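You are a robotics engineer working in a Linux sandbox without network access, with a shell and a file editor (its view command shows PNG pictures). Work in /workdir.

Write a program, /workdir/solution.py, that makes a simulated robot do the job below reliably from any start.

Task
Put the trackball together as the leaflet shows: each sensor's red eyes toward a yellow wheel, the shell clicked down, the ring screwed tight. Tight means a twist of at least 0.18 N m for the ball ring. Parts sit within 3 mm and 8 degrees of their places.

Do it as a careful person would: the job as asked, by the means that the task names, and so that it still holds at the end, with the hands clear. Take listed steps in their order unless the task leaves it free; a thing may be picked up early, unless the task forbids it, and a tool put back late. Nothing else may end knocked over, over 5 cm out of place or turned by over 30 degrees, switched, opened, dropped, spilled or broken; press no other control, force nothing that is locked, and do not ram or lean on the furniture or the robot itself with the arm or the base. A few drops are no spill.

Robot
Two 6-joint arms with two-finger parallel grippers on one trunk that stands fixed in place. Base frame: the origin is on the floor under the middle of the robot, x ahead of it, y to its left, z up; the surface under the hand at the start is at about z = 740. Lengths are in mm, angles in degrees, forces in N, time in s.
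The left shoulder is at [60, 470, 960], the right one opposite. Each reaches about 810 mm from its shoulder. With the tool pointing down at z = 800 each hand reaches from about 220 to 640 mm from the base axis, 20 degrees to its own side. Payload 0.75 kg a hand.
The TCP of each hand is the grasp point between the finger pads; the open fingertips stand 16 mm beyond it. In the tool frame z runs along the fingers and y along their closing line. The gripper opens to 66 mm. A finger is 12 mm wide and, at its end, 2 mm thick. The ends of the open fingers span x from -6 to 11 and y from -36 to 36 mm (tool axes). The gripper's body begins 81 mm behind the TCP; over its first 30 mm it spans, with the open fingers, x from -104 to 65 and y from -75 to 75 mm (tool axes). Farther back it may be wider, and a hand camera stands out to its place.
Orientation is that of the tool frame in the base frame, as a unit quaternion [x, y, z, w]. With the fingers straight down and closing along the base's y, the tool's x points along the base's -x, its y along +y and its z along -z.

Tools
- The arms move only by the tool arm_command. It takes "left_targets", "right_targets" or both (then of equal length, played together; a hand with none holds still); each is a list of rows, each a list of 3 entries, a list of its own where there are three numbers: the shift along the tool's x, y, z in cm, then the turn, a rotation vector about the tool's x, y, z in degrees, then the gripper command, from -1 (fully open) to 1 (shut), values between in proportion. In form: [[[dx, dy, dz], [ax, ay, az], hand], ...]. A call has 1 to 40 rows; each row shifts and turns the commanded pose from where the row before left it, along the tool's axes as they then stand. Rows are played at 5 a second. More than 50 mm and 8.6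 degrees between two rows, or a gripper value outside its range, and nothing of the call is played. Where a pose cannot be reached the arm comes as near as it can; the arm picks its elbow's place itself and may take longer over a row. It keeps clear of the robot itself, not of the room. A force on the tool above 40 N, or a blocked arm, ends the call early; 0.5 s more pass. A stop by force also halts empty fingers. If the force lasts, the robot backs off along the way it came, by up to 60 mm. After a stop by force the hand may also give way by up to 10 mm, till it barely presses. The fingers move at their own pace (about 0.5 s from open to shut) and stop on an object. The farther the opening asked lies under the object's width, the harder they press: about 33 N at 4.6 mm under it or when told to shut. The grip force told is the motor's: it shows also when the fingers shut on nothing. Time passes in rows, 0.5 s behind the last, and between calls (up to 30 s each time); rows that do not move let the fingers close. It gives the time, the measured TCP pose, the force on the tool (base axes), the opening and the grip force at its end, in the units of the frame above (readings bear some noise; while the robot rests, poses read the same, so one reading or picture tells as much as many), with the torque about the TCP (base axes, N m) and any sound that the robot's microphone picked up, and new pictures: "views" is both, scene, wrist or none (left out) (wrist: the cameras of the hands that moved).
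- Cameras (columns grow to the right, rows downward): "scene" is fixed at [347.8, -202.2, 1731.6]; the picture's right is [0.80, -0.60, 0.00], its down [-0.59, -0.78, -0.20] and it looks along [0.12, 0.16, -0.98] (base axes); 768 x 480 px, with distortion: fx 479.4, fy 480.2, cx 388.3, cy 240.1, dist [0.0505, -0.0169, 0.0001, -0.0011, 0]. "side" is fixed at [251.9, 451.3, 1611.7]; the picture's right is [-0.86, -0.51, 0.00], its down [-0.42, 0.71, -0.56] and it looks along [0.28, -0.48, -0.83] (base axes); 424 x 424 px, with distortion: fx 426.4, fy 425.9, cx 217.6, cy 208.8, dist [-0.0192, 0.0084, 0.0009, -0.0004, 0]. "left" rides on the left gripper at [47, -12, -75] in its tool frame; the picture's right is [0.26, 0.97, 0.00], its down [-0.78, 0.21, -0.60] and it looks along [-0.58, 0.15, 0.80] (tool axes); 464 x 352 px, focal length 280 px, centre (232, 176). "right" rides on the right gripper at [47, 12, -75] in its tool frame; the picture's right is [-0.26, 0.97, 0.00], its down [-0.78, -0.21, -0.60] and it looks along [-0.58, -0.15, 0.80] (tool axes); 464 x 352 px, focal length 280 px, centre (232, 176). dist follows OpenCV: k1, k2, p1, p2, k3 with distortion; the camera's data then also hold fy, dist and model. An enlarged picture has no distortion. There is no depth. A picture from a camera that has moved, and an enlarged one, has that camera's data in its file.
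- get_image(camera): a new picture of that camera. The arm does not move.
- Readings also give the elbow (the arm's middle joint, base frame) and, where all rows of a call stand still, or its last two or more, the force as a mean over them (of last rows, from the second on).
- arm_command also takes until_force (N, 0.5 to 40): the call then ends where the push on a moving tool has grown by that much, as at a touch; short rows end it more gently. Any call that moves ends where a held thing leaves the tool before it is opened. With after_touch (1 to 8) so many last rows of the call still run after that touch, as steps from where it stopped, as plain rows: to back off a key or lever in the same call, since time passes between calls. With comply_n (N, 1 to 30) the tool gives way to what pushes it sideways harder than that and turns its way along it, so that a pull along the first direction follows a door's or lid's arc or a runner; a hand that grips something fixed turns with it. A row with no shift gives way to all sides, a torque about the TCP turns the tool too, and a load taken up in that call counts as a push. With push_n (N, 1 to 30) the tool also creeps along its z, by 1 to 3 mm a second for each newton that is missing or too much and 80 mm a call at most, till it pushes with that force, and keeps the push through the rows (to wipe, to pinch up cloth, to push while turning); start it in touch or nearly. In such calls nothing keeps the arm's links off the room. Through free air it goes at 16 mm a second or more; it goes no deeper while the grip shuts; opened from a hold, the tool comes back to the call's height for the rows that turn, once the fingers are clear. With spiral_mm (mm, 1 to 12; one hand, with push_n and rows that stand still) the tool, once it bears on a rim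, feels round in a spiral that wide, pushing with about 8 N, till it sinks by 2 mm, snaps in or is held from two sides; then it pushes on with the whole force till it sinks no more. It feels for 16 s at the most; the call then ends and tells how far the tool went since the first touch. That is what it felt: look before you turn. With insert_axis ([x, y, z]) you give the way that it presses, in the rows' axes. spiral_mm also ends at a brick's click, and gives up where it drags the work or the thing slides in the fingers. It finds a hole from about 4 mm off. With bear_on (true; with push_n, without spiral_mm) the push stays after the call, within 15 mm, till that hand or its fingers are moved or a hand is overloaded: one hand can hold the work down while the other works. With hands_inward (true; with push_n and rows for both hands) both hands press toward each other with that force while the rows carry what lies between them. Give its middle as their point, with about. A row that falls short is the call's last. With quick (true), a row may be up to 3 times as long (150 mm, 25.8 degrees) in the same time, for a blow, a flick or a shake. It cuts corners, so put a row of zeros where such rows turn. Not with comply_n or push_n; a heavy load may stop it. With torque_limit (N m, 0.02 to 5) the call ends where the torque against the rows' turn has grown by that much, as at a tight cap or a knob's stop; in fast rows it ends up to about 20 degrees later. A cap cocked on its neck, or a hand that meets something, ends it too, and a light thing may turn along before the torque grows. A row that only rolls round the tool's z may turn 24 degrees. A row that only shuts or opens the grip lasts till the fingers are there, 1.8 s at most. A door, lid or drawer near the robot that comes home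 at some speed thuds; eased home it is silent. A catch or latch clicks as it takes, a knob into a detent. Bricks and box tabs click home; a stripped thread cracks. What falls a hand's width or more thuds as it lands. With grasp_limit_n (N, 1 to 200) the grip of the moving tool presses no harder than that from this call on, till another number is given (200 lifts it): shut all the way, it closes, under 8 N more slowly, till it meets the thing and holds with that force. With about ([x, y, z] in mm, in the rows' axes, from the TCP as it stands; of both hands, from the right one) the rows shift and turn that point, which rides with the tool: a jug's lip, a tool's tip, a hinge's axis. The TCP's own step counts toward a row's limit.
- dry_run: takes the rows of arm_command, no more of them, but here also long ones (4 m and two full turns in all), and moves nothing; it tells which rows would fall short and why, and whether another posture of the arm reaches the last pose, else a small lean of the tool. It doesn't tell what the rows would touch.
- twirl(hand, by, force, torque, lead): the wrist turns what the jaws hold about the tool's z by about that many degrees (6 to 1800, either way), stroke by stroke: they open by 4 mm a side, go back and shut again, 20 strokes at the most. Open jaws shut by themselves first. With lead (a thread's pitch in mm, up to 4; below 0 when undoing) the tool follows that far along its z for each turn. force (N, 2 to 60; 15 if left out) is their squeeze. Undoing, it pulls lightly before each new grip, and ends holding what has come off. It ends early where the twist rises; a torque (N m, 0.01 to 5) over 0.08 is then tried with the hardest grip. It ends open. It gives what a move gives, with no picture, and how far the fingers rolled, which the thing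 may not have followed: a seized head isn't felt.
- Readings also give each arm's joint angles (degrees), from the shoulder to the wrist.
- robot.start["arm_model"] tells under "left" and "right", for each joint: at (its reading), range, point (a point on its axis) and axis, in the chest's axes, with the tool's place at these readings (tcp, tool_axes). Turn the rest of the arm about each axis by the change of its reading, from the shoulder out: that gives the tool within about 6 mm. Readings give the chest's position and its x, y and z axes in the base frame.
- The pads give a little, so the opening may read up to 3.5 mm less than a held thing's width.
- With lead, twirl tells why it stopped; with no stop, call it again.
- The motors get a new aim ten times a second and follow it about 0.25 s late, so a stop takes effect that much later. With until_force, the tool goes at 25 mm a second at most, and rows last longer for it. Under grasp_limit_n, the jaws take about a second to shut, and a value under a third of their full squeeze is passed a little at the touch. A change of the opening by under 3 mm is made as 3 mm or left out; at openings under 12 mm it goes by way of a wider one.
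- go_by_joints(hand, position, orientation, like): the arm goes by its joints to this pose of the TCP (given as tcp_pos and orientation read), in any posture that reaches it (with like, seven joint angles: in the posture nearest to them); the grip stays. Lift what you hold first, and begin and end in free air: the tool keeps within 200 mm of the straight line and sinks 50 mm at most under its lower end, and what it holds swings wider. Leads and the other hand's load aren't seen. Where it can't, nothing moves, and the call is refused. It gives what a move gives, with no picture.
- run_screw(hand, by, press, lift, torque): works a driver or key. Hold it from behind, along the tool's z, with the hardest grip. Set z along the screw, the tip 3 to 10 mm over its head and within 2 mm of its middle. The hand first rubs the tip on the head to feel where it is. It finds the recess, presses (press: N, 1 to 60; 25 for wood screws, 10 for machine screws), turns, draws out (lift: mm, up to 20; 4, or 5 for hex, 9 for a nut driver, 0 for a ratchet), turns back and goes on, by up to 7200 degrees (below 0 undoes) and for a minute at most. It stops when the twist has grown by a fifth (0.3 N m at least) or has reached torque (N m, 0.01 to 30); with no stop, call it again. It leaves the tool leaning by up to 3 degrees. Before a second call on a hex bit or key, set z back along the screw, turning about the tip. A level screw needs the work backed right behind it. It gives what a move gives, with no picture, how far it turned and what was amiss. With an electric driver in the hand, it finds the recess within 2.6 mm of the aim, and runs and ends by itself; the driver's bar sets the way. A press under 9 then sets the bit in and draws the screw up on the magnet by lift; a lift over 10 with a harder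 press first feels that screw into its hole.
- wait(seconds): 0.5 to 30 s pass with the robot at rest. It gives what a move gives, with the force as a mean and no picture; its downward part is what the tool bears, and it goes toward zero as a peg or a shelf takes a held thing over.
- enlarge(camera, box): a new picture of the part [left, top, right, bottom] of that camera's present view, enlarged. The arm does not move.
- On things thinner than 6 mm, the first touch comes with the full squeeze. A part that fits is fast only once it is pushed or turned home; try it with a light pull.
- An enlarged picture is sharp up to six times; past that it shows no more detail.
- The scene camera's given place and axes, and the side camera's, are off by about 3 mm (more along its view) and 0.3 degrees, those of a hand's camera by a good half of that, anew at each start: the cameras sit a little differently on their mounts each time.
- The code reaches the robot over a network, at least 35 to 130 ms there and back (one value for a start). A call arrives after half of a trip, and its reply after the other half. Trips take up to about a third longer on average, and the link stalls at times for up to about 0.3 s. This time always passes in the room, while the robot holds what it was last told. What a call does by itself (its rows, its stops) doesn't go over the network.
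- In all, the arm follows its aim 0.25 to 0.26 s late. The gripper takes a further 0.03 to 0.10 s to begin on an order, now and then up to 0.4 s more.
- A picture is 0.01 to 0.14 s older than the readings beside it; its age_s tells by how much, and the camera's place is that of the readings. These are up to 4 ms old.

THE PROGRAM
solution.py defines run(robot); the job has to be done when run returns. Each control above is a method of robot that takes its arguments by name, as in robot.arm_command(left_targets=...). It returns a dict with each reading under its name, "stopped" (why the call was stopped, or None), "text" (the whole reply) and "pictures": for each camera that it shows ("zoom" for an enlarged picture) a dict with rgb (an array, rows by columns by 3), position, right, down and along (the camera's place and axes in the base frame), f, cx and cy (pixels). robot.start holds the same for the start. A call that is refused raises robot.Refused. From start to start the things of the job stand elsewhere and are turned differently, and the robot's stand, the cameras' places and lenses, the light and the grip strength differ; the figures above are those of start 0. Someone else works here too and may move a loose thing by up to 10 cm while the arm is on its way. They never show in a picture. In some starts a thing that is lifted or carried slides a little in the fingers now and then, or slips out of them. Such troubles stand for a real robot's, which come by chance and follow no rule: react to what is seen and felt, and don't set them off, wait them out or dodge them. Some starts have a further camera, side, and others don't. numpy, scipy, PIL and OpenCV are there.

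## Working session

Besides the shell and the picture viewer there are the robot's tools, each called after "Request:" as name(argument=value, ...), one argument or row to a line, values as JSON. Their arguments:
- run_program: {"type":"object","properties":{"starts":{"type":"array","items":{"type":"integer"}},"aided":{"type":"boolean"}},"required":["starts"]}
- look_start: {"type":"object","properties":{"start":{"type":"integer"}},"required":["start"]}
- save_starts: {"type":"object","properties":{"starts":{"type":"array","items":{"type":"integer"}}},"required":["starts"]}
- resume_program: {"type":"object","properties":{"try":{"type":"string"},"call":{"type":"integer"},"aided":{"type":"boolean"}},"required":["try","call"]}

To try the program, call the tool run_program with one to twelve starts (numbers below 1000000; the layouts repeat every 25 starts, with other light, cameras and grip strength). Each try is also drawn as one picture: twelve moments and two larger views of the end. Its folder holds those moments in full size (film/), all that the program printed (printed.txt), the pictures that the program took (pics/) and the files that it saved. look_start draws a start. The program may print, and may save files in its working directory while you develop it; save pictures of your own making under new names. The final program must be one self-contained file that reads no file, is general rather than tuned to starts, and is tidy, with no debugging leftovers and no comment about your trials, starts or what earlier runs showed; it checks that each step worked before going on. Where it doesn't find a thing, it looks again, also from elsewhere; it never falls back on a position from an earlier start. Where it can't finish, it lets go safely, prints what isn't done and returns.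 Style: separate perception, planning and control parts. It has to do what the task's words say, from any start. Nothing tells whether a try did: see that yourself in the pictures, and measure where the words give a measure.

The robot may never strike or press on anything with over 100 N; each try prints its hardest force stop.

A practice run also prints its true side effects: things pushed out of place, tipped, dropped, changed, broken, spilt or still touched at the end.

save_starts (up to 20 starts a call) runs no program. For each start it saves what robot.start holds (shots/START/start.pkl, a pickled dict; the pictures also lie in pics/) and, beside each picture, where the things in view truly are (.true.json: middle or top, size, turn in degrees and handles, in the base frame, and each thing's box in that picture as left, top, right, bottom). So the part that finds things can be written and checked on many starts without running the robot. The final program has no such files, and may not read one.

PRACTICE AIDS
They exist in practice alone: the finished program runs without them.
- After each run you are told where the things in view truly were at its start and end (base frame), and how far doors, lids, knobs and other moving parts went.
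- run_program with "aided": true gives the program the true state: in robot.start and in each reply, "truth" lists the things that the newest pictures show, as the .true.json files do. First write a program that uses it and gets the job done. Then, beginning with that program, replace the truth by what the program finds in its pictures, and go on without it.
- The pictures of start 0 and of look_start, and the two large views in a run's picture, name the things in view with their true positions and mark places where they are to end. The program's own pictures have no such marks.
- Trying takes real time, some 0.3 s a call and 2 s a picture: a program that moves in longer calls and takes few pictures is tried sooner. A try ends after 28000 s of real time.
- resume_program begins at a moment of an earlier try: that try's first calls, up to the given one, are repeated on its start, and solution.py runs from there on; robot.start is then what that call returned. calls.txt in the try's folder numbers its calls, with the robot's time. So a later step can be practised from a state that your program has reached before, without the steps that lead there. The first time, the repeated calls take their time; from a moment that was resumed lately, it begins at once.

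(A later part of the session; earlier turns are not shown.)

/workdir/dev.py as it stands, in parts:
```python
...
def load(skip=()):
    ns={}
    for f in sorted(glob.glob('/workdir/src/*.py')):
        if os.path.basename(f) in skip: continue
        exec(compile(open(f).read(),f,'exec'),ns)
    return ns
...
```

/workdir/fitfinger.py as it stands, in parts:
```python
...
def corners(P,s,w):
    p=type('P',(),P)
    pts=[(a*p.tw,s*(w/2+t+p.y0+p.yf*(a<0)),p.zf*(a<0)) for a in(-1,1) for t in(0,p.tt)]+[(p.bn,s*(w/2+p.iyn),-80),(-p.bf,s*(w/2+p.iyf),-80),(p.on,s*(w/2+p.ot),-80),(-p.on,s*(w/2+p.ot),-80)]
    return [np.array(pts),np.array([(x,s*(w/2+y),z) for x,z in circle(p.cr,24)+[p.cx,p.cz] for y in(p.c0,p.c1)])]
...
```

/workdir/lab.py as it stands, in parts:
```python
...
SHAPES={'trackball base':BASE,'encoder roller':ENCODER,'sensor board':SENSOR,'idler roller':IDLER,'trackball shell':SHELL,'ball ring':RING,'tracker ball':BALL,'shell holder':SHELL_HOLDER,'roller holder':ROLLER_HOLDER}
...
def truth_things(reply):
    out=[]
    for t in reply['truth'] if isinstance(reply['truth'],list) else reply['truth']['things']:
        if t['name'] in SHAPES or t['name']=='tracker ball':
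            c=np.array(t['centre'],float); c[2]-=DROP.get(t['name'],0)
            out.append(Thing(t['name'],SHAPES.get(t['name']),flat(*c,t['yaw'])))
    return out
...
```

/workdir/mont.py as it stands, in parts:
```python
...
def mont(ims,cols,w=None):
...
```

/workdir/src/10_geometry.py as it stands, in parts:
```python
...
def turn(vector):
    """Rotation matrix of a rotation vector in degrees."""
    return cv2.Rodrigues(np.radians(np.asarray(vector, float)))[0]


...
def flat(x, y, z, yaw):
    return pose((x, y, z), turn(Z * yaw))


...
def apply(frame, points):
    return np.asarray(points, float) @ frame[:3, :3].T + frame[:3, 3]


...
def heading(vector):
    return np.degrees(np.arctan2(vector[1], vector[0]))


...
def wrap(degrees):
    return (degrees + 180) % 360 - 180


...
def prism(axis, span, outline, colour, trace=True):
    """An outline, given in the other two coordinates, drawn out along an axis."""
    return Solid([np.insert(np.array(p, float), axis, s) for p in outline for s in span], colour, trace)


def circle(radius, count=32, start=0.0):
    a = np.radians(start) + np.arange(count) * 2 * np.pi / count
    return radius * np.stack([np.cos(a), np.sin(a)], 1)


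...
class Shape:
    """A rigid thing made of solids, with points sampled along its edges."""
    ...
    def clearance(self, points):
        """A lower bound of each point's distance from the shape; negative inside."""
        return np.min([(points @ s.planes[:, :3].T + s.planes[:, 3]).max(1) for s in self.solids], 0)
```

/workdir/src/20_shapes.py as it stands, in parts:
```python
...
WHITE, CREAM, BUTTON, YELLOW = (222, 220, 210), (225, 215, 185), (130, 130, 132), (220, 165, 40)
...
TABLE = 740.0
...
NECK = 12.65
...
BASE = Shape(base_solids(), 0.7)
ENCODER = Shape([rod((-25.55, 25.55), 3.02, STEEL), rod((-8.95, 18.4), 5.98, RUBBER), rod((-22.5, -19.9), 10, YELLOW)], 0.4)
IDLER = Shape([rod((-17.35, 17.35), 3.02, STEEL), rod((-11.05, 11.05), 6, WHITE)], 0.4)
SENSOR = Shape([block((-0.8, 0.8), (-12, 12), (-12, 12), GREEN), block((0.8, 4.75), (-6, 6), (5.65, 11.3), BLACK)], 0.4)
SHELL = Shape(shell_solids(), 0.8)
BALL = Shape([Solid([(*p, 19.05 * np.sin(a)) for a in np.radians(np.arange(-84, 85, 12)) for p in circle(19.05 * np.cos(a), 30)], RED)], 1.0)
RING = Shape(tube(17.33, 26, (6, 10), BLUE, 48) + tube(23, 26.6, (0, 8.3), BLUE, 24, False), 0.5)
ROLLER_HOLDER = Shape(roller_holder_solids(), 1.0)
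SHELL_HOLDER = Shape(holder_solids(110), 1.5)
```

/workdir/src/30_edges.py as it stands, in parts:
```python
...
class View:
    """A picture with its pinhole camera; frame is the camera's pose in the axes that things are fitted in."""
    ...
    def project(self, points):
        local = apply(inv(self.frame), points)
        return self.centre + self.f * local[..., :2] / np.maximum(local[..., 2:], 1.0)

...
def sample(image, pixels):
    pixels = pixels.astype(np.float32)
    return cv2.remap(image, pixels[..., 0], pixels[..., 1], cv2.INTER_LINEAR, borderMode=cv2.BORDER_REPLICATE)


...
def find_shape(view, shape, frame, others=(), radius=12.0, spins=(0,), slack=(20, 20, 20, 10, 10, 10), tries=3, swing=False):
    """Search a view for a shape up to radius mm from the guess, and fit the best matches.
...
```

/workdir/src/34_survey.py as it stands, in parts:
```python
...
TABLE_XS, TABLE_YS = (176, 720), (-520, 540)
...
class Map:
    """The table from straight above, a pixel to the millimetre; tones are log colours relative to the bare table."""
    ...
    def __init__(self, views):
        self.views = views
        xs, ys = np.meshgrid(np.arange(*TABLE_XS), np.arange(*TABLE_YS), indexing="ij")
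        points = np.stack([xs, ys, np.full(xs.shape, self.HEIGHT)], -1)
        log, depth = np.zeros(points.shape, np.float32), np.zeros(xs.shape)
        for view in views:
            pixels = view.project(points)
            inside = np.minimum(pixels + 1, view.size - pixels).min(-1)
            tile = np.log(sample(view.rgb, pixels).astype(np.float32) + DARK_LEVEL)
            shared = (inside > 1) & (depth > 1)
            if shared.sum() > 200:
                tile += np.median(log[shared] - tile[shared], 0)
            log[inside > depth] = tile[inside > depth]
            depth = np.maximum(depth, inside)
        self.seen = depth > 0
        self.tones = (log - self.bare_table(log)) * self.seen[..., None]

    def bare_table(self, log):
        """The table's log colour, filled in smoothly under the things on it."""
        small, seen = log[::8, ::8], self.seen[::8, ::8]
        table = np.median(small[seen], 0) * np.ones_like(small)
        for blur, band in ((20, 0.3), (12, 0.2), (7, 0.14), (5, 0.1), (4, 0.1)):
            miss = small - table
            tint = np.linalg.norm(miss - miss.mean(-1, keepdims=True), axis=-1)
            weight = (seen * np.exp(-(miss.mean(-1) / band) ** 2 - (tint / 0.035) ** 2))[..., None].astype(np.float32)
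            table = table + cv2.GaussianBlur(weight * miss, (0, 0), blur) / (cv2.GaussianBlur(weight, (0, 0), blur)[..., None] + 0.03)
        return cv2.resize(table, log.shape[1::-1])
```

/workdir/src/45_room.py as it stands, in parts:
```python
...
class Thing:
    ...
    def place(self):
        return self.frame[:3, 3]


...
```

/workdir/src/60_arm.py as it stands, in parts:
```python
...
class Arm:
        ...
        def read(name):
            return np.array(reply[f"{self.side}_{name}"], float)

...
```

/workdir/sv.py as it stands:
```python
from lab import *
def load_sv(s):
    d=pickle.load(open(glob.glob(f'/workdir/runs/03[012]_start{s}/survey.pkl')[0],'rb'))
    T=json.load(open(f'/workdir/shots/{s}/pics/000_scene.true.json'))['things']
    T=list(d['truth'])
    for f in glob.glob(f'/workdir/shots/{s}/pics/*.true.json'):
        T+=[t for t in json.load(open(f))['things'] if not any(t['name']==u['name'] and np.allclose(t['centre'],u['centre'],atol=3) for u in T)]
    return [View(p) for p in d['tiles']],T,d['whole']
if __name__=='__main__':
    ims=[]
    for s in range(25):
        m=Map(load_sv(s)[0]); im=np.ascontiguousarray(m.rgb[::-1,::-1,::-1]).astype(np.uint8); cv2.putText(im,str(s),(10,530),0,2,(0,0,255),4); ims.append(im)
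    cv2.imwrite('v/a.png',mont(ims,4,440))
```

```bash
cd /workdir; python - <<'EOF'
import json,glob
for s in (6,11,14,22,0,3):
    for f in glob.glob(f'shots/{s}/pics/*.true.json'):
        for t in json.load(open(f))['things']:
            if 'leaflet' in t['name']: print(s,t)
EOF
```

```text
6 {'name': 'trackball leaflet', 'centre': [743.0, -31.0, 873.0], 'size': [420.0, 193.0, 265.0], 'yaw': -92.0, 'tilt': 0, 'foot_top_z': [740.0, 1005.0], 'box': [13, 52, 247, 292]}
6 {'name': 'trackball leaflet', 'centre': [743.0, -31.0, 873.0], 'size': [420.0, 193.0, 265.0], 'yaw': -92.0, 'tilt': 0, 'foot_top_z': [740.0, 1005.0], 'box': [112, 244, 371, 484]}
6 {'name': 'trackball leaflet', 'centre': [743.0, -31.0, 873.0], 'size': [420.0, 193.0, 265.0], 'yaw': -92.0, 'tilt': 0, 'foot_top_z': [740.0, 1005.0], 'box': [263, 183, 464, 352]}
6 {'name': 'trackball leaflet', 'centre': [743.0, -31.0, 873.0], 'size': [420.0, 193.0, 265.0], 'yaw': -92.0, 'tilt': 0, 'foot_top_z': [740.0, 1005.0], 'box': [0, 191, 227, 352]}
11 {'name': 'trackball leaflet', 'centre': [742.0, 112.0, 873.0], 'size': [420.0, 193.0, 265.0], 'yaw': -82.0, 'tilt': 0, 'foot_top_z': [740.0, 1005.0], 'box': [-1, 101, 165, 330]}
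11 {'name': 'trackball leaflet', 'centre': [742.0, 112.0, 873.0], 'size': [420.0, 193.0, 265.0], 'yaw': -82.0, 'tilt': 0, 'foot_top_z': [740.0, 1005.0], 'box': [128, 252, 346, 484]}
11 {'name': 'trackball leaflet', 'centre': [742.0, 112.0, 873.0], 'size': [420.0, 193.0, 265.0], 'yaw': -82.0, 'tilt': 0, 'foot_top_z': [740.0, 1005.0], 'box': [391, 187, 464, 267]}
11 {'name': 'trackball leaflet', 'centre': [742.0, 112.0, 873.0], 'size': [420.0, 193.0, 265.0], 'yaw': -82.0, 'tilt': 0, 'foot_top_z': [740.0, 1005.0], 'box': [29, 205, 312, 352]}
14 {'name': 'trackball leaflet', 'centre': [772.0, 88.0, 873.0], 'size': [420.0, 193.0, 265.0], 'yaw': -97.0, 'tilt': 0, 'foot_top_z': [740.0, 1005.0], 'box': [13, 92, 208, 303]}
14 {'name': 'trackball leaflet', 'centre': [772.0, 88.0, 873.0], 'size': [420.0, 193.0, 265.0], 'yaw': -97.0, 'tilt': 0, 'foot_top_z': [740.0, 1005.0], 'box': [432, 102, 645, 404]}
14 {'name': 'trackball leaflet', 'centre': [772.0, 88.0, 873.0], 'size': [420.0, 193.0, 265.0], 'yaw': -97.0, 'tilt': 0, 'foot_top_z': [740.0, 1005.0], 'box': [316, 204, 464, 352]}
14 {'name': 'trackball leaflet', 'centre': [772.0, 88.0, 873.0], 'size': [420.0, 193.0, 265.0], 'yaw': -97.0, 'tilt': 0, 'foot_top_z': [740.0, 1005.0], 'box': [18, 207, 268, 352]}
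22 {'name': 'trackball leaflet', 'centre': [725.0, 100.0, 873.0], 'size': [420.0, 193.0, 265.0], 'yaw': -91.0, 'tilt': 0, 'foot_top_z': [740.0, 1005.0], 'box': [-1, 45, 185, 260]}
22 {'name': 'trackball leaflet', 'centre': [725.0, 100.0, 873.0], 'size': [420.0, 193.0, 265.0], 'yaw': -91.0, 'tilt': 0, 'foot_top_z': [740.0, 1005.0], 'box': [160, 270, 398, 484]}
22 {'name': 'trackball leaflet', 'centre': [725.0, 100.0, 873.0], 'size': [420.0, 193.0, 265.0], 'yaw': -91.0, 'tilt': 0, 'foot_top_z': [740.0, 1005.0], 'box': [310, 182, 464, 352]}
22 {'name': 'trackball leaflet', 'centre': [725.0, 100.0, 873.0], 'size': [420.0, 193.0, 265.0], 'yaw': -91.0, 'tilt': 0, 'foot_top_z': [740.0, 1005.0], 'box': [15, 189, 284, 352]}
```

```bash
cd /workdir; cat >> src/20_shapes.py <<'EOF'
LEAFLET = Shape([prism(0, (-210, 210), [(0, 0), (0, 4), (186, 265), (193, 265), (193, 0)], WHITE)], 4.0)
EOF
cat > src/35_detect.py <<'EOF'
# ----------------------------------------------------------------------------- perception: finding the things

def ramp(values, zero, one):
    return np.clip((values - zero) / (one - zero), 0, 1)


def colour_cues(tones):
    """For each kind of surface, how much every pixel of a map looks like it."""
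    light, warm = tones.mean(-1), tones[..., 0] - tones[..., 2]
    green = tones[..., 1] - (tones[..., 0] + tones[..., 2]) / 2
    plain = ramp(np.abs(warm), 0.26, 0.14) * ramp(np.abs(green), 0.15, 0.08)
    blue = ramp(warm, -0.3, -0.42) * ramp(green, 0.015, -0.015) * ramp(light, -0.05, -0.2)
    return {"dark": ramp(light, -0.55, -0.8) * plain,
            "grey": ramp(light, -0.06, -0.22) * plain,
            "white": ramp(light, 0.0, 0.14) * plain,
            "cream": ramp(light, 0.08, 0.2) * plain,
            "sky": ramp(warm, -0.14, -0.26) * (1 - blue),
            "blue": blue,
            "red": ramp(warm, 0.3, 0.7) * ramp(green, -0.15, -0.35),
            "yellow": cv2.dilate(ramp(warm, 0.2, 0.55) * ramp(green, -0.05, 0.05), np.ones((3, 3))),
            "green": cv2.dilate(ramp(green, 0.08, 0.22) * ramp(warm, 0.2, 0.0), np.ones((3, 3)))}


def spots(xs, ys):
    return np.array(list(itertools.product(xs, ys)), float)


def border(half_x, half_y, count=5):
    along = np.linspace(-0.9, 0.9, count)
    return np.r_[spots(along * half_x, (-half_y, half_y)), spots((-half_x, half_x), along * half_y)]


def holder_marks(half_width):
    return [("sky", 8, border(half_width - 7, 76, 7)), ("sky", 8, border(40, 40, 3)), ("-sky", 10, border(half_width + 8, 96, 7))]


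# What a thing shows from above: a cue (with "-", its absence), its height over the table, and where it shows.
MARKS = {
    BASE: [("grey", 9, border(49, 62)), ("grey", 8, spots((-35, 35), (-30, 5, 50))), ("-grey", 8, border(62, 75)),
           ("green", 10, spots((-37, -14, 14, 37), (-50,))), ("white", 20, np.array([(-26, 8), (-5, -14), (11, 34.6)]))],
    SHELL: [("cream", 36, border(49, 62)), ("cream", 36, circle(30, 8) + (0, NECK)), ("-cream", 36, border(66, 79)),
            ("-cream", 39, spots((-35, -15, 15, 35), (-49,))), ("-cream", 40, circle(12, 6) + (0, NECK))],
    BALL: [("red", 30, circle(14, 8)), ("red", 30, circle(6, 3)), ("-red", 30, circle(25, 8))],
    RING: [("blue", 19, circle(21.5, 12)), ("-blue", 19, circle(8, 4)), ("-blue", 15, circle(34, 8))],
    ENCODER: [("dark", 15, spots((-4, 2, 8, 14), (-2, 2))), ("yellow", 17, spots((-21,), (-6, 0, 6))),
              ("-dark", 15, spots((-2, 5, 12), (-11, 11)))],
    IDLER: [("white", 12, spots((-7, 0, 7), (-2, 2))), ("-white", 12, spots((-7, 0, 7), (-9, 9))),
            ("grey", 12, spots((-14.5,), (-1.5, 1.5))), ("grey", 12, spots((14.5,), (-1.5, 1.5)))],
    SENSOR: [("green", 24, spots((0,), (-9, -3, 3, 9))), ("-green", 24, circle(22, 8))],
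    ROLLER_HOLDER: holder_marks(85),
    SHELL_HOLDER: holder_marks(110),
    LEAFLET: [("cream", 12, spots(np.arange(-200, 201, 20), (7,))), ("-cream", 0, spots(np.arange(-200, 201, 20), (-9,))),
              ("-cream", 12, spots((-222, 222), (7,)))],
}


def candidates(chart, shape, count):
    """The places where the map looks most like the shape's marks: (score, x, y, yaw), the best first."""
    size = np.abs(shape.corners[:, :2]).max()
    step, pad = (1, 40) if size < 27 else (3, 240)
    layers = [np.pad(chart.cue(name.strip("-"), height, 0.5 * step + 0.3), pad) for name, height, _ in MARKS[shape]]
    rows, columns = chart.seen.shape
    best, best_yaw = 0.0, 0.0
    for yaw in np.arange(-180, 180, np.clip(250 // size, 2, 10)):
        score = 1.0
        for layer, (name, _, points) in zip(layers, MARKS[shape]):
            offsets = np.round(points @ turn(Z * yaw)[:2, :2].T).astype(int) + pad
            share = sum(layer[i:i + rows:step, j:j + columns:step] for i, j in offsets) / len(offsets)
            score = score * (1 - share if name[0] == "-" else share)
        best, best_yaw = np.maximum(best, score), np.where(score > best, yaw, best_yaw)
    peaks = np.argwhere((best == ndimage.maximum_filter(best, int(max(size, 20) / step))) & (best > 0.01))
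    found = []
    for i, j in sorted(peaks.tolist(), key=lambda peak: -best[tuple(peak)]):
        x, y = TABLE_XS[0] + i * step, TABLE_YS[0] + j * step
        if len(found) < count and all(np.hypot(x - other[1], y - other[2]) > 10 for other in found):
            found.append((best[i, j], x, y, best_yaw[i, j]))
    return found
EOF
python - <<'EOF'
p='/workdir/src/34_survey.py'; s=open(p).read()
s=s.replace('''        self.tones = (log - self.bare_table(log)) * self.seen[..., None]
''','''        self.tones = (log - self.bare_table(log)) * self.seen[..., None]
        self.cues = colour_cues(self.tones)

    def cue(self, name, height, blur):
        """A cue where it belongs if it lies at that height over the table."""
        x, y, z = self.views[0].frame[:3, 3] - (TABLE_XS[0], TABLE_YS[0], 0)
        scale = (z - TABLE - height) / (z - self.HEIGHT)
        warp = np.array([[scale, 0, y * (1 - scale)], [0, scale, x * (1 - scale)]])
        return cv2.GaussianBlur(cv2.warpAffine(self.cues[name], warp, self.seen.shape[::-1]), (0, 0), blur)
''')
open(p,'w').write(s)
EOF
cat > td.py <<'EOF'
from sv import *
import collections
INV={v:k for k,v in SHAPES.items()}; INV[LEAFLET]='trackball leaflet'
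R=collections.defaultdict(list); only=sys.argv[1:]
for s in range(25):
    V,T,W=load_sv(s); m=Map(V)
    for sh in MARKS:
        if only and not any(o in INV[sh] for o in only): continue
        tt=[t for t in T if t['name']==INV[sh]]; t0=time.time()
        C=candidates(m,sh,6); dt=time.time()-t0
        if sh is LEAFLET: print(s,np.round(C[:2],2).tolist(),[(t['centre'],t['yaw']) for t in tt]); continue
        hit=[];false=[0]
        for c in C:
            t=min(tt,key=lambda t:np.hypot(t['centre'][0]-c[1],t['centre'][1]-c[2])); d=np.hypot(t['centre'][0]-c[1],t['centre'][1]-c[2])
            if d<20:
                if not any(h[3] is t for h in hit): hit.append((c[0],d,wrap(c[3]-t['yaw']),t))
            else: false.append(c[0])
        R[INV[sh]].append((s,min([h[0] for h in hit]) if len(hit)==len(tt) else 0,max(false),max([h[1] for h in hit]+[0]),[int(h[2]) for h in hit],dt))
for k,v in R.items():
    print(k,'t%.1f'%v[0][5],'maxd %.0f'%max(x[3] for x in v)); print('   ',' '.join('%d:%.2f/%.2f'%x[:3] for x in v)); print('   ',' '.join(','.join(map(str,x[4])) for x in v))
EOF
time python td.py
```

```text
0 [[0.62, 704.0, 38.0, -86.0], [0.33, 446.0, -103.0, 176.0]] []
1 [[0.86, 638.0, -73.0, -80.0], [0.07, 347.0, 425.0, -84.0]] []
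2 [[0.88, 689.0, -88.0, -90.0], [0.35, 413.0, -157.0, -114.0]] []
3 [[0.87, 677.0, 8.0, -98.0]] []
4 [[0.89, 698.0, 44.0, -86.0], [0.62, 710.0, -85.0, -90.0]] []
5 [[0.73, 695.0, 137.0, -84.0], [0.34, 446.0, -115.0, -176.0]] []
6 [[0.87, 719.0, -1.0, 92.0], [0.45, 530.0, -184.0, -22.0]] [([743.0, -31.0, 873.0], -92.0)]
7 [[0.86, 680.0, 35.0, -92.0], [0.33, 383.0, -286.0, -116.0]] []
8 [[0.89, 710.0, -70.0, -90.0], [0.58, 710.0, -205.0, -90.0]] []
9 [[0.81, 719.0, -28.0, 92.0], [0.55, 710.0, -163.0, -90.0]] []
10 [[0.81, 695.0, 104.0, -94.0], [0.07, 308.0, 146.0, -160.0]] []
11 [[0.82, 650.0, 110.0, -82.0]] [([742.0, 112.0, 873.0], -82.0)]
12 [[0.6, 674.0, -31.0, -76.0], [0.36, 551.0, -127.0, 84.0]] []
13 [[0.67, 686.0, 41.0, -86.0], [0.33, 392.0, -247.0, -12.0]] []
14 [[0.8, 719.0, 131.0, 88.0], [0.44, 539.0, -154.0, 30.0]] [([772.0, 88.0, 873.0], -97.0)]
15 [[0.82, 695.0, -16.0, -92.0], [0.37, 470.0, -19.0, -102.0]] []
16 [[0.81, 683.0, 29.0, -98.0], [0.33, 356.0, -136.0, -148.0]] []
17 [[0.83, 719.0, -61.0, 88.0]] []
18 [[0.88, 698.0, 152.0, -92.0], [0.34, 341.0, -142.0, -24.0]] []
19 [[0.57, 719.0, -166.0, 88.0], [0.43, 548.0, -136.0, 164.0]] []
20 [[0.71, 719.0, -136.0, 88.0], [0.48, 710.0, 47.0, -92.0]] []
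21 [[0.84, 683.0, 5.0, -98.0], [0.69, 701.0, 143.0, -98.0]] []
22 [[0.82, 620.0, 104.0, -90.0]] [([725.0, 100.0, 873.0], -91.0)]
23 [[0.86, 647.0, 41.0, -80.0], [0.45, 521.0, -73.0, 174.0]] []
24 [[0.9, 686.0, -43.0, -96.0], [0.43, 542.0, -97.0, 172.0]] []
trackball base t0.3 maxd 9
    0:0.65/0.02 1:0.67/0.00 2:0.47/0.03 3:0.54/0.02 4:0.56/0.00 5:0.58/0.04 6:0.65/0.01 7:0.54/0.01 8:0.54/0.01 9:0.61/0.02 10:0.64/0.02 11:0.58/0.02 12:0.42/0.04 13:0.48/0.02 14:0.29/0.00 15:0.56/0.01 16:0.71/0.02 17:0.69/0.03 18:0.64/0.02 19:0.69/0.03 20:0.43/0.03 21:0.59/0.00 22:0.62/0.06 23:0.67/0.02 24:0.65/0.02
    0 1 0 1 0 -3 0 -1 0 0 -1 -2 1 1 2 -1 -1 -1 1 2 0 -2 -2 0 -2
trackball shell t0.3 maxd 10
    0:0.80/0.12 1:0.91/0.25 2:0.74/0.12 3:0.80/0.14 4:0.93/0.15 5:0.94/0.15 6:0.96/0.19 7:0.89/0.13 8:0.95/0.16 9:0.97/0.15 10:0.82/0.13 11:0.87/0.18 12:0.95/0.20 13:0.90/0.14 14:0.95/0.17 15:0.85/0.14 16:0.96/0.14 17:0.96/0.28 18:0.96/0.15 19:0.84/0.13 20:0.97/0.15 21:0.96/0.19 22:0.95/0.25 23:0.92/0.24 24:0.84/0.13
    0 -1 -1 0 -1 -1 0 1 1 0 0 -1 -1 0 -2 -1 -2 1 1 2 0 -1 -1 0 -1
tracker ball t0.1 maxd 12
    0:1.00/0.00 1:1.00/0.08 2:1.00/0.00 3:1.00/0.09 4:1.00/0.00 5:1.00/0.00 6:1.00/0.06 7:1.00/0.03 8:1.00/0.00 9:1.00/0.00 10:1.00/0.04 11:1.00/0.07 12:1.00/0.03 13:0.99/0.04 14:1.00/0.04 15:1.00/0.00 16:1.00/0.08 17:1.00/0.07 18:1.00/0.00 19:1.00/0.01 20:0.99/0.04 21:1.00/0.08 22:1.00/0.06 23:1.00/0.08 24:1.00/0.03
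    -97 -69 -10 -16 -91 160 -91 -113 134 173 39 -33 -39 -68 126 -25 -43 161 21 45 -68 -91 168 2 -167
ball ring t0.2 maxd 11
    0:1.00/0.25 1:0.96/0.25 2:1.00/0.27 3:1.00/0.29 4:0.95/0.24 5:1.00/0.25 6:1.00/0.25 7:1.00/0.25 8:0.99/0.28 9:0.84/0.24 10:1.00/0.29 11:0.98/0.30 12:0.95/0.27 13:0.97/0.29 14:0.99/0.29 15:0.98/0.27 16:0.95/0.30 17:1.00/0.25 18:1.00/0.25 19:1.00/0.26 20:0.96/0.25 21:1.00/0.29 22:0.98/0.28 23:1.00/0.26 24:1.00/0.29
    -49 -117 6 69 -127 56 58 -85 -59 96 -25 141 162 107 107 166 -69 -41 -162 -96 31 -60 136 -12 19
encoder roller t0.1 maxd 13
    0:0.94/0.06 1:0.92/0.05 2:0.95/0.11 3:0.91/0.14 4:0.95/0.05 5:0.98/0.05 6:0.87/0.13 7:0.97/0.15 8:0.94/0.06 9:0.95/0.16 10:0.98/0.13 11:0.94/0.14 12:0.99/0.09 13:0.94/0.30 14:0.98/0.34 15:0.99/0.03 16:0.91/0.02 17:0.97/0.52 18:0.96/0.07 19:0.98/0.01 20:0.98/0.08 21:0.86/0.06 22:0.92/0.10 23:0.93/0.07 24:0.94/0.02
    -4,3 -7,0 6,3 3,-3 1,1 2,6 0,-3 2,0 0,0 0,2 2,4 -5,1 -1,-3 0,6 9,0 -2,-4 -2,4 2,-6 -5,-3 -4,-1 -7,-2 0,0 -3,0 2,2 -2,-5
idler roller t0.1 maxd 11
    0:0.63/0.72 1:0.89/0.71 2:0.00/0.60 3:0.60/0.57 4:0.42/0.64 5:0.00/0.61 6:0.77/0.61 7:0.63/0.63 8:0.69/0.63 9:0.84/0.68 10:0.78/0.67 11:0.91/0.57 12:0.48/0.59 13:0.38/0.51 14:0.74/0.64 15:0.00/0.66 16:0.82/0.56 17:0.00/0.71 18:0.00/0.62 19:0.76/0.72 20:0.39/0.55 21:0.51/0.57 22:0.75/0.67 23:0.67/0.65 24:0.62/0.58
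    -180 164  -3 7  178 -5 -22 4 -179 -169 -3 3 -175  7   -13 5 -8 167 -163 -7
sensor board t0.1 maxd 10
    0:1.00/0.99 1:0.99/0.99 2:0.99/0.99 3:0.99/0.99 4:0.99/0.99 5:0.99/0.98 6:0.99/0.99 7:0.99/0.99 8:0.99/1.00 9:0.99/0.98 10:1.00/0.99 11:1.00/0.99 12:0.99/0.98 13:0.99/0.98 14:1.00/0.99 15:0.99/0.99 16:1.00/0.99 17:0.99/0.99 18:0.98/0.99 19:0.99/0.99 20:0.98/0.98 21:1.00/0.99 22:0.99/0.98 23:0.99/0.98 24:0.99/0.98
    0,0 0,0 3,3 0,0 0,0 4,-176 -180,-180 0,0 1,1 -4,-4 -180,0 -3,-3 0,0 -180,0 0,0 1,-179 1,1 0,0 3,3 -180,0 3,3 0,0 0,0 2,2 -3,-3
roller holder t0.4 maxd 16
    0:0.96/0.36 1:0.99/0.55 2:0.96/0.42 3:0.91/0.48 4:0.90/0.39 5:0.99/0.48 6:0.95/0.41 7:0.88/0.42 8:0.93/0.50 9:0.92/0.43 10:0.93/0.35 11:1.00/0.36 12:1.00/0.49 13:1.00/0.34 14:0.91/0.50 15:0.93/0.49 16:0.98/0.48 17:0.97/0.58 18:1.00/0.45 19:1.00/0.49 20:1.00/0.41 21:0.93/0.37 22:0.98/0.53 23:0.93/0.52 24:0.99/0.46
    -90 0 89 0 0 0 -180 -2 1 0 90 1 90 178 90 5 -1 0 -1 0 179 2 -178 2 179
shell holder t0.5 maxd 17
    0:0.45/0.68 1:0.48/0.68 2:0.45/0.66 3:0.40/0.67 4:0.00/0.66 5:0.56/0.67 6:0.51/0.65 7:0.58/0.66 8:0.51/0.68 9:0.45/0.66 10:0.42/0.64 11:0.00/0.66 12:0.51/0.65 13:0.40/0.65 14:0.46/0.64 15:0.50/0.67 16:0.55/0.64 17:0.55/0.65 18:0.47/0.68 19:0.00/0.68 20:0.53/0.66 21:0.42/0.68 22:0.57/0.64 23:0.64/0.67 24:0.45/0.68
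    1 -4 2 179  -3 -1 -3 176 -180 -180  -180 -2 -1 -1 179 -2 -5  -2 179 -2 -4 -1
real	1m12.525s
user	1m13.612s
sys	0m0.600s
```

```bash
cd /workdir; python - <<'EOF'
p='/workdir/src/35_detect.py'; s=open(p).read()
s=s.replace('''            "white": ramp(light, 0.0, 0.14) * plain,
''','''            "dim": ramp(light, -0.06, -0.22),
            "white": ramp(light, 0.0, 0.1) * plain,
''')
s=s.replace('''    IDLER: [("white", 12, spots((-7, 0, 7), (-2, 2))), ("-white", 12, spots((-7, 0, 7), (-9, 9))),
            ("grey", 12, spots((-14.5,), (-1.5, 1.5))), ("grey", 12, spots((14.5,), (-1.5, 1.5)))],''','''    IDLER: [("white", 12, spots((-7, 0, 7), (-2, 2))), ("-white", 12, spots((-7, 0, 7), (-8, 8))),
            ("dim", 12, spots((-14,), (-1.5, 1.5))), ("dim", 12, spots((14,), (-1.5, 1.5))), ("-sky", 12, spots((-14, 14), (0,)))],''')
s=s.replace("    for yaw in np.arange(-180, 180, np.clip(250 // size, 2, 10)):","    for yaw in np.arange(*((-135, -45) if shape is LEAFLET else (-180, 180)), np.clip(250 // size, 2, 10)):")
s+='''

# The kinds of things in the order in which they are sought: name, how many at most, least score, origin over the support.
KINDS = {SHELL: ("shell", 1, 0.45, 0), BASE: ("base", 1, 0.15, 0), LEAFLET: ("leaflet", 1, 0.3, 0),
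         ROLLER_HOLDER: ("roller holder", 1, 0.5, 0), SHELL_HOLDER: ("shell holder", 1, 0.25, 0),
         BALL: ("ball", 1, 0.4, 19), RING: ("ring", 1, 0.5, 0), ENCODER: ("encoder roller", 2, 0.55, 8),
         SENSOR: ("sensor", 2, 0.5, 12), IDLER: ("idler roller", 3, 0.2, 6)}
HOLDERS = (ROLLER_HOLDER, SHELL_HOLDER)


def support(things, x, y):
    """The height of the table or holder under a point."""
    on_holder = any(t.shape in HOLDERS and t.shape.clearance(apply(inv(t.frame), [(x, y, t.place[2] + 5)]))[0] < 0 for t in things)
    return TABLE + 10 * on_holder


def things_on(chart):
    """All things that a map shows, each fitted to the picture that shows it best."""
    things = []
    for shape, (name, count, least, rise) in KINDS.items():
        for score, x, y, yaw in candidates(chart, shape, count):
            if score < least:
                break
            view = chart.view_of((x, y, TABLE))
            height = support(things, x, y) if shape not in (*HOLDERS, BASE, LEAFLET, SHELL) else TABLE + 8 * (shape is SHELL)
            frame = flat(x, y, height + rise, yaw)
            if shape is not LEAFLET:
                turns = {ROLLER_HOLDER: (0, 90, 180, 270), SHELL_HOLDER: (0, 180), SENSOR: (0, 180)}.get(shape, (0,))
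                others = [t.body for t in things if t.shape is SHELL and shape in HOLDERS]
                fits = [find_shape(view, shape, frame @ flat(0, 0, 0, a), others, radius=9, slack=(20, 20, 0.1, 0.1, 0.1, 5)) for a in turns]
                frame = max(fits, key=lambda fit: fit.score).frame
            things.append(Thing(name, shape, frame))
            things[-1].score = score  #dev
            chart.erase(things[-1], ["sky"] if shape in HOLDERS else chart.cues)
    return things
'''
open(p,'w').write(s)
p='/workdir/src/34_survey.py'; s=open(p).read()
s=s.replace('''    def bare_table(self''','''    def view_of(self, point):
        return max(self.views, key=lambda view: np.minimum(view.project(point), view.size - view.project(point)).min())

    def erase(self, thing, names):
        """Clear the named cues where a thing has been found."""
        eye, corners = self.views[0].frame[:3, 3], apply(thing.frame, thing.shape.corners)
        points = eye + (corners - eye) * (eye[2] - self.HEIGHT) / np.maximum(eye[2] - corners[:, 2:], 20)
        outline = cv2.convexHull((points[:, 1::-1] - (TABLE_YS[0], TABLE_XS[0])).round().astype(np.int32))
        for name in names:
            cv2.fillConvexPoly(self.cues[name], outline, 0)
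            cv2.polylines(self.cues[name], [outline], True, 0, 15 if thing.shape is LEAFLET else 4)

    def bare_table(self''')
open(p,'w').write(s)
EOF
cat > td.py <<'EOF'
from sv import *
import collections
INV={v:k for k,v in SHAPES.items()}; INV[LEAFLET]='trackball leaflet'
R=collections.defaultdict(list); ims=[]
for s in range(25):
    V,T,W=load_sv(s); m=Map(V); t0=time.time(); F=things_on(m); dt=time.time()-t0
    im=np.ascontiguousarray(np.clip(np.exp(m.tones)*172-12,0,255).astype(np.uint8)[...,::-1])
    b=[t for t in T if t['name']=='trackball base'][0]; e=[f for f in F if f.shape is BASE][0].place[:2]-b['centre'][:2]
    for f in F:
        c=apply(f.frame,f.shape.corners); cv2.polylines(im,[cv2.convexHull((c[:,1::-1]-(-520,176)).round().astype(np.int32))],True,(0,0,255),2)
        tt=[t for t in T if t['name']==INV[f.shape]]
        if f.shape is LEAFLET: R['leaflet'].append('%d:%.2f'%(s,f.score)); continue
        t=min(tt,key=lambda t:np.hypot(*(t['centre'][:2]-f.place[:2]))); d=np.hypot(*(t['centre'][:2]+e-f.place[:2])); dy=wrap(heading(f.frame[:3,0])-t['yaw'])
        if f.shape in(BALL,RING): dy=0
        if f.shape is IDLER: dy=wrap(2*dy)/2
        R[f.name].append('%d:%.2f'%(s,f.score)+('!' if d>20 else '(%.0f,%.0f)'%(d,dy) if d>5 or abs(dy)>4 else ''))
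    ims.append(np.ascontiguousarray(im[::-1,::-1]))
print(dt)
for k,v in R.items(): print(k,len(v),' '.join(v))
cv2.imwrite('v/a.png',mont(ims,5,380))
EOF
time python td.py
```

```text
3.473371982574463
shell 25 0:0.80 1:0.91 2:0.74 3:0.80 4:0.93 5:0.94 6:0.96 7:0.89 8:0.95 9:0.97 10:0.82 11:0.87 12:0.95 13:0.90 14:0.95 15:0.85 16:0.96 17:0.96 18:0.96 19:0.84 20:0.97 21:0.96 22:0.95 23:0.92 24:0.84
base 25 0:0.71 1:0.73 2:0.49 3:0.59 4:0.61 5:0.63 6:0.69 7:0.60 8:0.60 9:0.66 10:0.69 11:0.65 12:0.43 13:0.50 14:0.31 15:0.62 16:0.74 17:0.71 18:0.69 19:0.72 20:0.44 21:0.66 22:0.64 23:0.73 24:0.70
leaflet 25 0:0.63 1:0.86 2:0.89 3:0.85 4:0.84 5:0.75 6:0.86 7:0.88 8:0.86 9:0.77 10:0.82 11:0.80 12:0.61 13:0.68 14:0.73 15:0.80 16:0.85 17:0.83 18:0.88 19:0.57 20:0.66 21:0.86 22:0.84 23:0.88 24:0.86
roller holder 25 0:0.96 1:0.99 2:0.96 3:0.91 4:0.90 5:0.99 6:0.95 7:0.88 8:0.93 9:0.92 10:0.93 11:1.00 12:1.00 13:1.00 14:0.91 15:0.93 16:0.98 17:0.97 18:1.00 19:1.00 20:1.00 21:0.93 22:0.98 23:0.93 24:0.99
shell holder 25 0:0.34 1:0.47(1,180) 2:0.45(1,180) 3:0.36 4:0.28! 5:0.55 6:0.48 7:0.43(2,180) 8:0.49(2,-180) 9:0.35 10:0.33 11:0.33! 12:0.42(5,0) 13:0.32 14:0.44 15:0.47 16:0.50 17:0.52 18:0.36(1,180) 19:0.37(1,180) 20:0.45 21:0.35(1,180) 22:0.52 23:0.61 24:0.43
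ball 25 0:1.00 1:1.00 2:1.00 3:1.00 4:1.00 5:1.00 6:1.00 7:1.00 8:1.00 9:1.00 10:1.00 11:1.00 12:1.00 13:0.99 14:1.00 15:1.00(6,0) 16:1.00 17:1.00 18:1.00 19:1.00 20:0.99 21:1.00 22:1.00 23:1.00 24:1.00
ring 25 0:1.00 1:0.96 2:1.00 3:1.00 4:0.95 5:1.00 6:1.00 7:1.00 8:0.99 9:0.84 10:1.00 11:0.98 12:0.95 13:0.97 14:0.99 15:0.98 16:0.95(6,0) 17:1.00 18:1.00 19:1.00 20:0.96 21:1.00 22:0.98 23:1.00 24:1.00
encoder roller 50 0:0.95 0:0.94 1:0.95 1:0.92 2:1.00 2:0.95 3:0.95 3:0.91 4:0.97 4:0.95 5:1.00 5:0.98(2,9) 6:0.97 6:0.87 7:0.97 7:0.97 8:0.97 8:0.94 9:0.99 9:0.95(2,6) 10:0.99 10:0.98 11:0.99 11:0.94 12:1.00 12:0.99 13:0.99 13:0.94 14:0.99(9,0) 14:0.98(7,0) 15:1.00 15:0.99 16:0.99 16:0.91 17:0.99 17:0.97 18:0.96 18:0.96 19:0.99 19:0.98 20:0.99 20:0.98 21:0.93 21:0.86 22:0.98 22:0.92 23:0.98 23:0.93 24:0.99 24:0.94
sensor 50 0:1.00 0:1.00 1:0.99 1:0.99 2:1.00 2:0.99(0,-180) 3:1.00 3:0.99 4:0.99(2,-4) 4:0.99 5:1.00 5:0.99 6:0.99(5,4) 6:0.99(6,-2) 7:0.99 7:0.99 8:1.00(5,-175) 8:0.99 9:0.99(6,-6) 9:0.99(6,-4) 10:1.00 10:1.00(7,-1) 11:1.00(2,-174) 11:1.00 12:0.99 12:0.99 13:0.99 13:0.99 14:1.00(1,-180) 14:1.00 15:0.99 15:0.99 16:1.00(7,1) 16:1.00(6,-0) 17:0.99 17:0.99(6,-6) 18:0.99(3,-176) 18:0.98 19:0.99(4,-178) 19:0.99 20:0.99(2,5) 20:0.98 21:1.00(6,2) 21:1.00(6,1) 22:0.99(3,179) 22:0.99 23:0.99 23:0.99(5,5) 24:1.00(6,2) 24:0.99(8,-2)
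idler roller 25 0:0.59 1:0.87(4,-12) 2:0.52 3:0.64(2,-10) 4:0.68 5:0.52 6:0.70 7:0.70 8:0.68(1,-6) 9:0.66 10:0.96 11:0.82 12:0.64 13:0.53 14:0.54(10,0) 15:0.65 16:0.87 17:0.59 18:0.68 19:0.76 20:0.74 21:0.67 22:0.74(1,-5) 23:0.65(2,6) 24:0.89
real	1m37.115s
user	1m38.170s
sys	0m0.601s
```

```bash
cd /workdir; python - <<'EOF'
p='/workdir/src/35_detect.py'; s=open(p).read()
s=s.replace("((-135, -45) if shape is LEAFLET else (-180, 180))","((-135, -45) if shape in FACING_THE_ROBOT else (-180, 180))")
s=s.replace('''# What a thing shows from above''','''HOLDERS = (ROLLER_HOLDER, SHELL_HOLDER)
FACING_THE_ROBOT = (*HOLDERS, LEAFLET)

# What a thing shows from above''')
s=s.replace('''("idler roller", 3, 0.2, 6)}
HOLDERS = (ROLLER_HOLDER, SHELL_HOLDER)
''','''("idler roller", 3, 0.2, 6)}
''')
s=s.replace('''                turns = {ROLLER_HOLDER: (0, 90, 180, 270), SHELL_HOLDER: (0, 180), SENSOR: (0, 180)}.get(shape, (0,))
''','')
s=s.replace('''                fits = [find_shape(view, shape, frame @ flat(0, 0, 0, a), others, radius=9, slack=(20, 20, 0.1, 0.1, 0.1, 5)) for a in turns]
                frame = max(fits, key=lambda fit: fit.score).frame
''','''                frame = find_shape(view, shape, frame, others, radius=9, slack=(20, 20, 0.1, 0.1, 0.1, 5)).frame
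''')
s=s.replace("            if shape is not LEAFLET:\n","            if shape not in (LEAFLET, SENSOR):\n")
s=s.replace('''chart.erase(things[-1], ["sky"] if shape in HOLDERS else chart.cues)''','''chart.erase(things[-1], {"sky": 0.0} if shape in HOLDERS else dict.fromkeys(chart.cues, 0.0) | {"sky": 0.6})''')
open(p,'w').write(s)
p='/workdir/src/34_survey.py'; s=open(p).read()
s=s.replace('''    def erase(self, thing, names):
        """Clear the named cues where a thing has been found."""''','''    def erase(self, thing, values):
        """Set cues to these values where a thing has been found."""''')
s=s.replace('''        for name in names:
            cv2.fillConvexPoly(self.cues[name], outline, 0)
            cv2.polylines(self.cues[name], [outline], True, 0, 15''','''        for name, value in values.items():
            cv2.fillConvexPoly(self.cues[name], outline, value)
            cv2.polylines(self.cues[name], [outline], True, value, 15''')
open(p,'w').write(s)
EOF
python td.py | grep -E "holder|sensor|idler"
```

```text
roller holder 25 0:0.92 1:0.99 2:0.94 3:0.91 4:0.90 5:0.99 6:0.96 7:0.87 8:0.93 9:0.92 10:0.93 11:1.00 12:1.00 13:1.00 14:0.86 15:0.92 16:0.98 17:0.97 18:1.00 19:1.00 20:1.00 21:0.94 22:0.98 23:0.93 24:0.98
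shell holder 25 0:0.70 1:0.60 2:0.67 3:0.63 4:0.56 5:0.70 6:0.68 7:0.67 8:0.65 9:0.68 10:0.64 11:0.51 12:0.63 13:0.67 14:0.63 15:0.64 16:0.62 17:0.67 18:0.64 19:0.58 20:0.64 21:0.66 22:0.64 23:0.72 24:0.59
sensor 50 0:1.00 0:1.00(5,0) 1:0.99 1:0.99 2:1.00 2:0.99(6,3) 3:1.00 3:0.99 4:0.99 4:0.99 5:1.00(6,4) 5:0.99(6,-176) 6:0.99(4,-180) 6:0.99(3,-180) 7:0.99 7:0.99 8:1.00 8:0.99 9:0.99 9:0.99 10:1.00(2,-180) 10:1.00 11:1.00 11:1.00 12:0.99 12:0.99 13:0.99(2,-180) 13:0.99 14:1.00 14:1.00 15:0.99 15:0.99(4,-179) 16:1.00 16:1.00 17:0.99 17:0.99 18:0.99 18:0.98 19:0.99(4,-180) 19:0.99 20:0.99 20:0.98 21:1.00 21:1.00 22:0.99 22:0.99 23:0.99 23:0.99 24:1.00 24:0.99
idler roller 25 0:0.59 1:0.87(4,-12) 2:0.52 3:0.64(2,-10) 4:0.68 5:0.52 6:0.70 7:0.70 8:0.68(1,-6) 9:0.66 10:0.96 11:0.82 12:0.64 13:0.53 14:0.54(10,0) 15:0.65 16:0.87 17:0.59 18:0.68 19:0.76 20:0.74 21:0.67 22:0.74(1,-5) 23:0.65(2,6) 24:0.89
```

View /workdir/v/a.png

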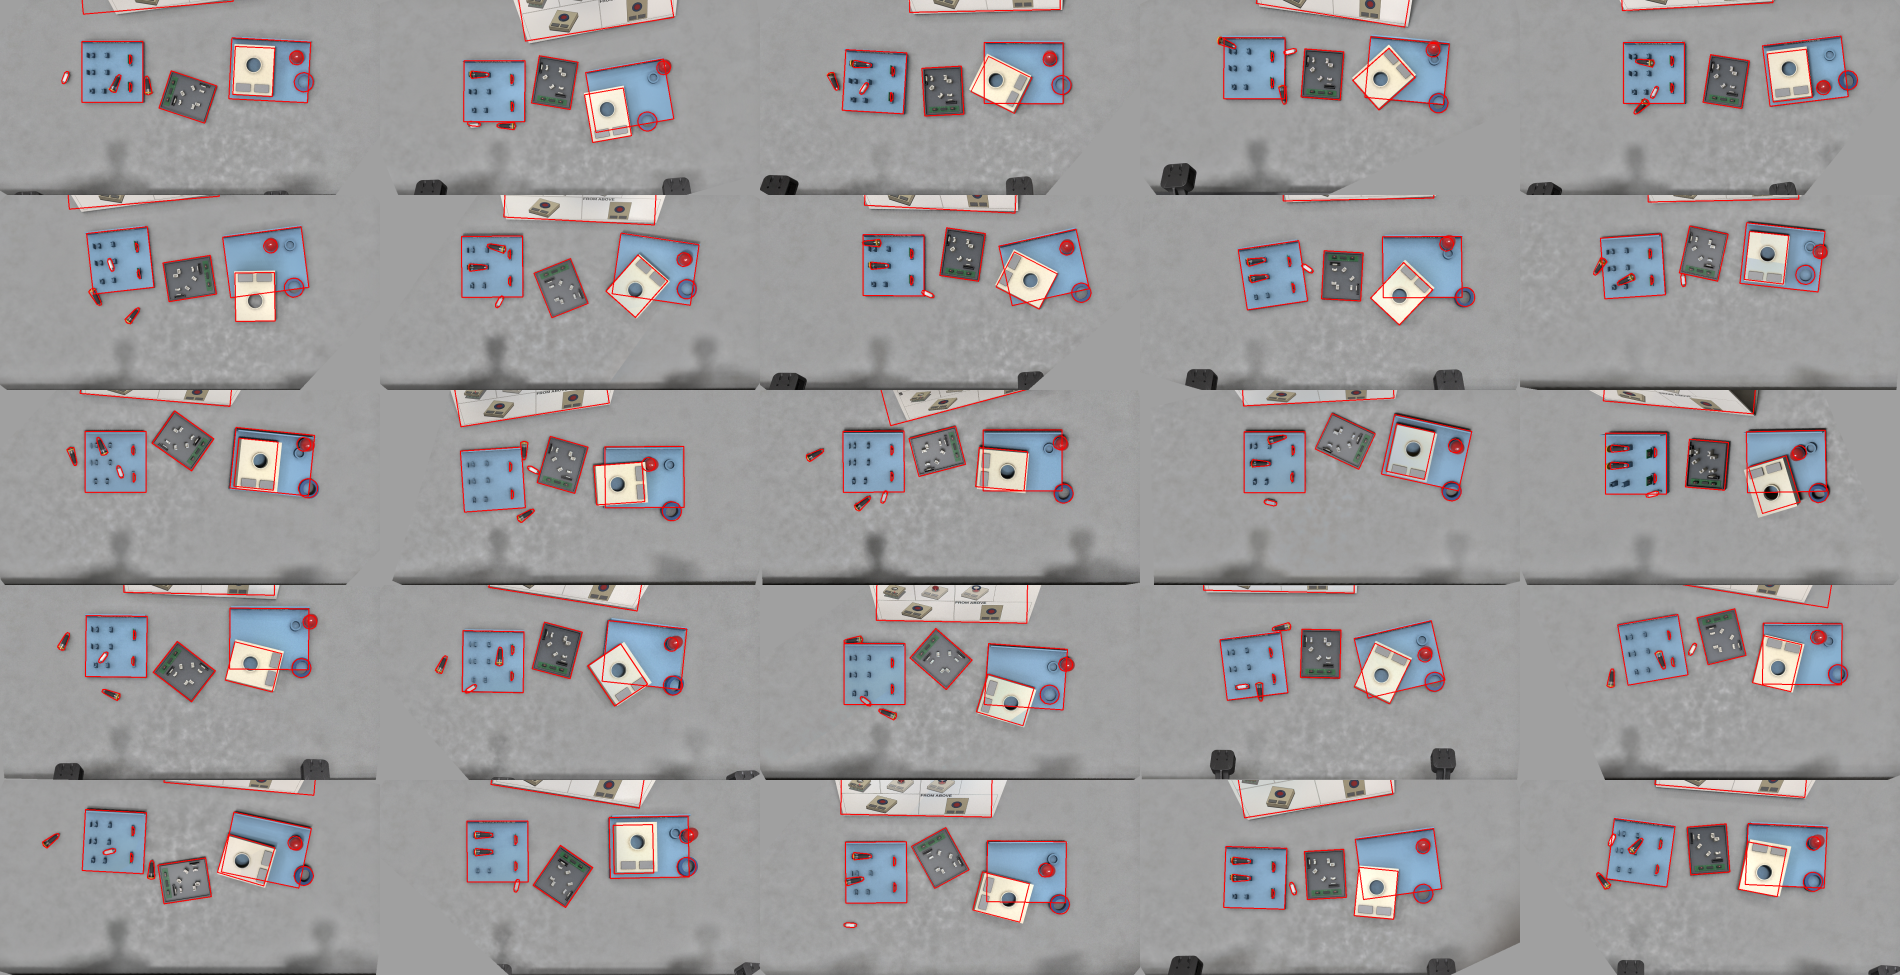

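```bash
cd /workdir; df -h . | tail -1; python -c "
import pickle
start,n,ds,extra=pickle.load(open('ckpt_e.pkl','rb'))
print(ds[1]['reply']['taken'], start.get('taken'), start['pictures']['left'].keys())
"; ls runs/033_start20/pics | head -5; du -sh runs; cat > fr.py <<'EOF'
from lab import *
def ld(f):
    pic,fr,fs=pickle.load(open(f,'rb')); return View(pic,fr),fs[0]
from sv import load_sv
P=[]
for s in (1,5,12,17,22,9):
    V,T,W=load_sv(s); h=[t for t in T if t['name']=='shell holder'][0]; H=flat(*h['centre'][:2],740,h['yaw'])
    m=Map(V); v=m.view_of(apply(H,(72,36,10))); sh=[t for t in truth_things(dict(truth=T)) if t.shape is SHELL][0]
    H=find_shape(v,SHELL_HOLDER,H,[sh.body],radius=12,slack=(20,20,.01,.01,.01,1)).frame
    xs,ys=np.meshgrid(np.arange(42,102,.2),np.arange(66,6,-.2)); im=sample(v.rgb,v.project(apply(H,np.stack([xs,ys,xs*0+16],-1)))); P.append(im[...,::-1].copy())
    cv2.circle(P[-1],(150,150),75,(0,0,255),1)
cv2.imwrite('v/a.png',mont(P,6,250))
EOF
python fr.py
```

```text
/dev/vda        252G  2.5G   79G   3% /
259_zoom.json
259_zoom.png
261_zoom.json
261_zoom.png
270_zoom.json
797M	runsTraceback (most recent call last):
  File "<string>", line 4, in <module>
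    print(ds[1]['reply']['taken'], start.get('taken'), start['pictures']['left'].keys())
          ~~~~~~~~~~~~~~^^^^^^^^^
KeyError: 'taken'
```

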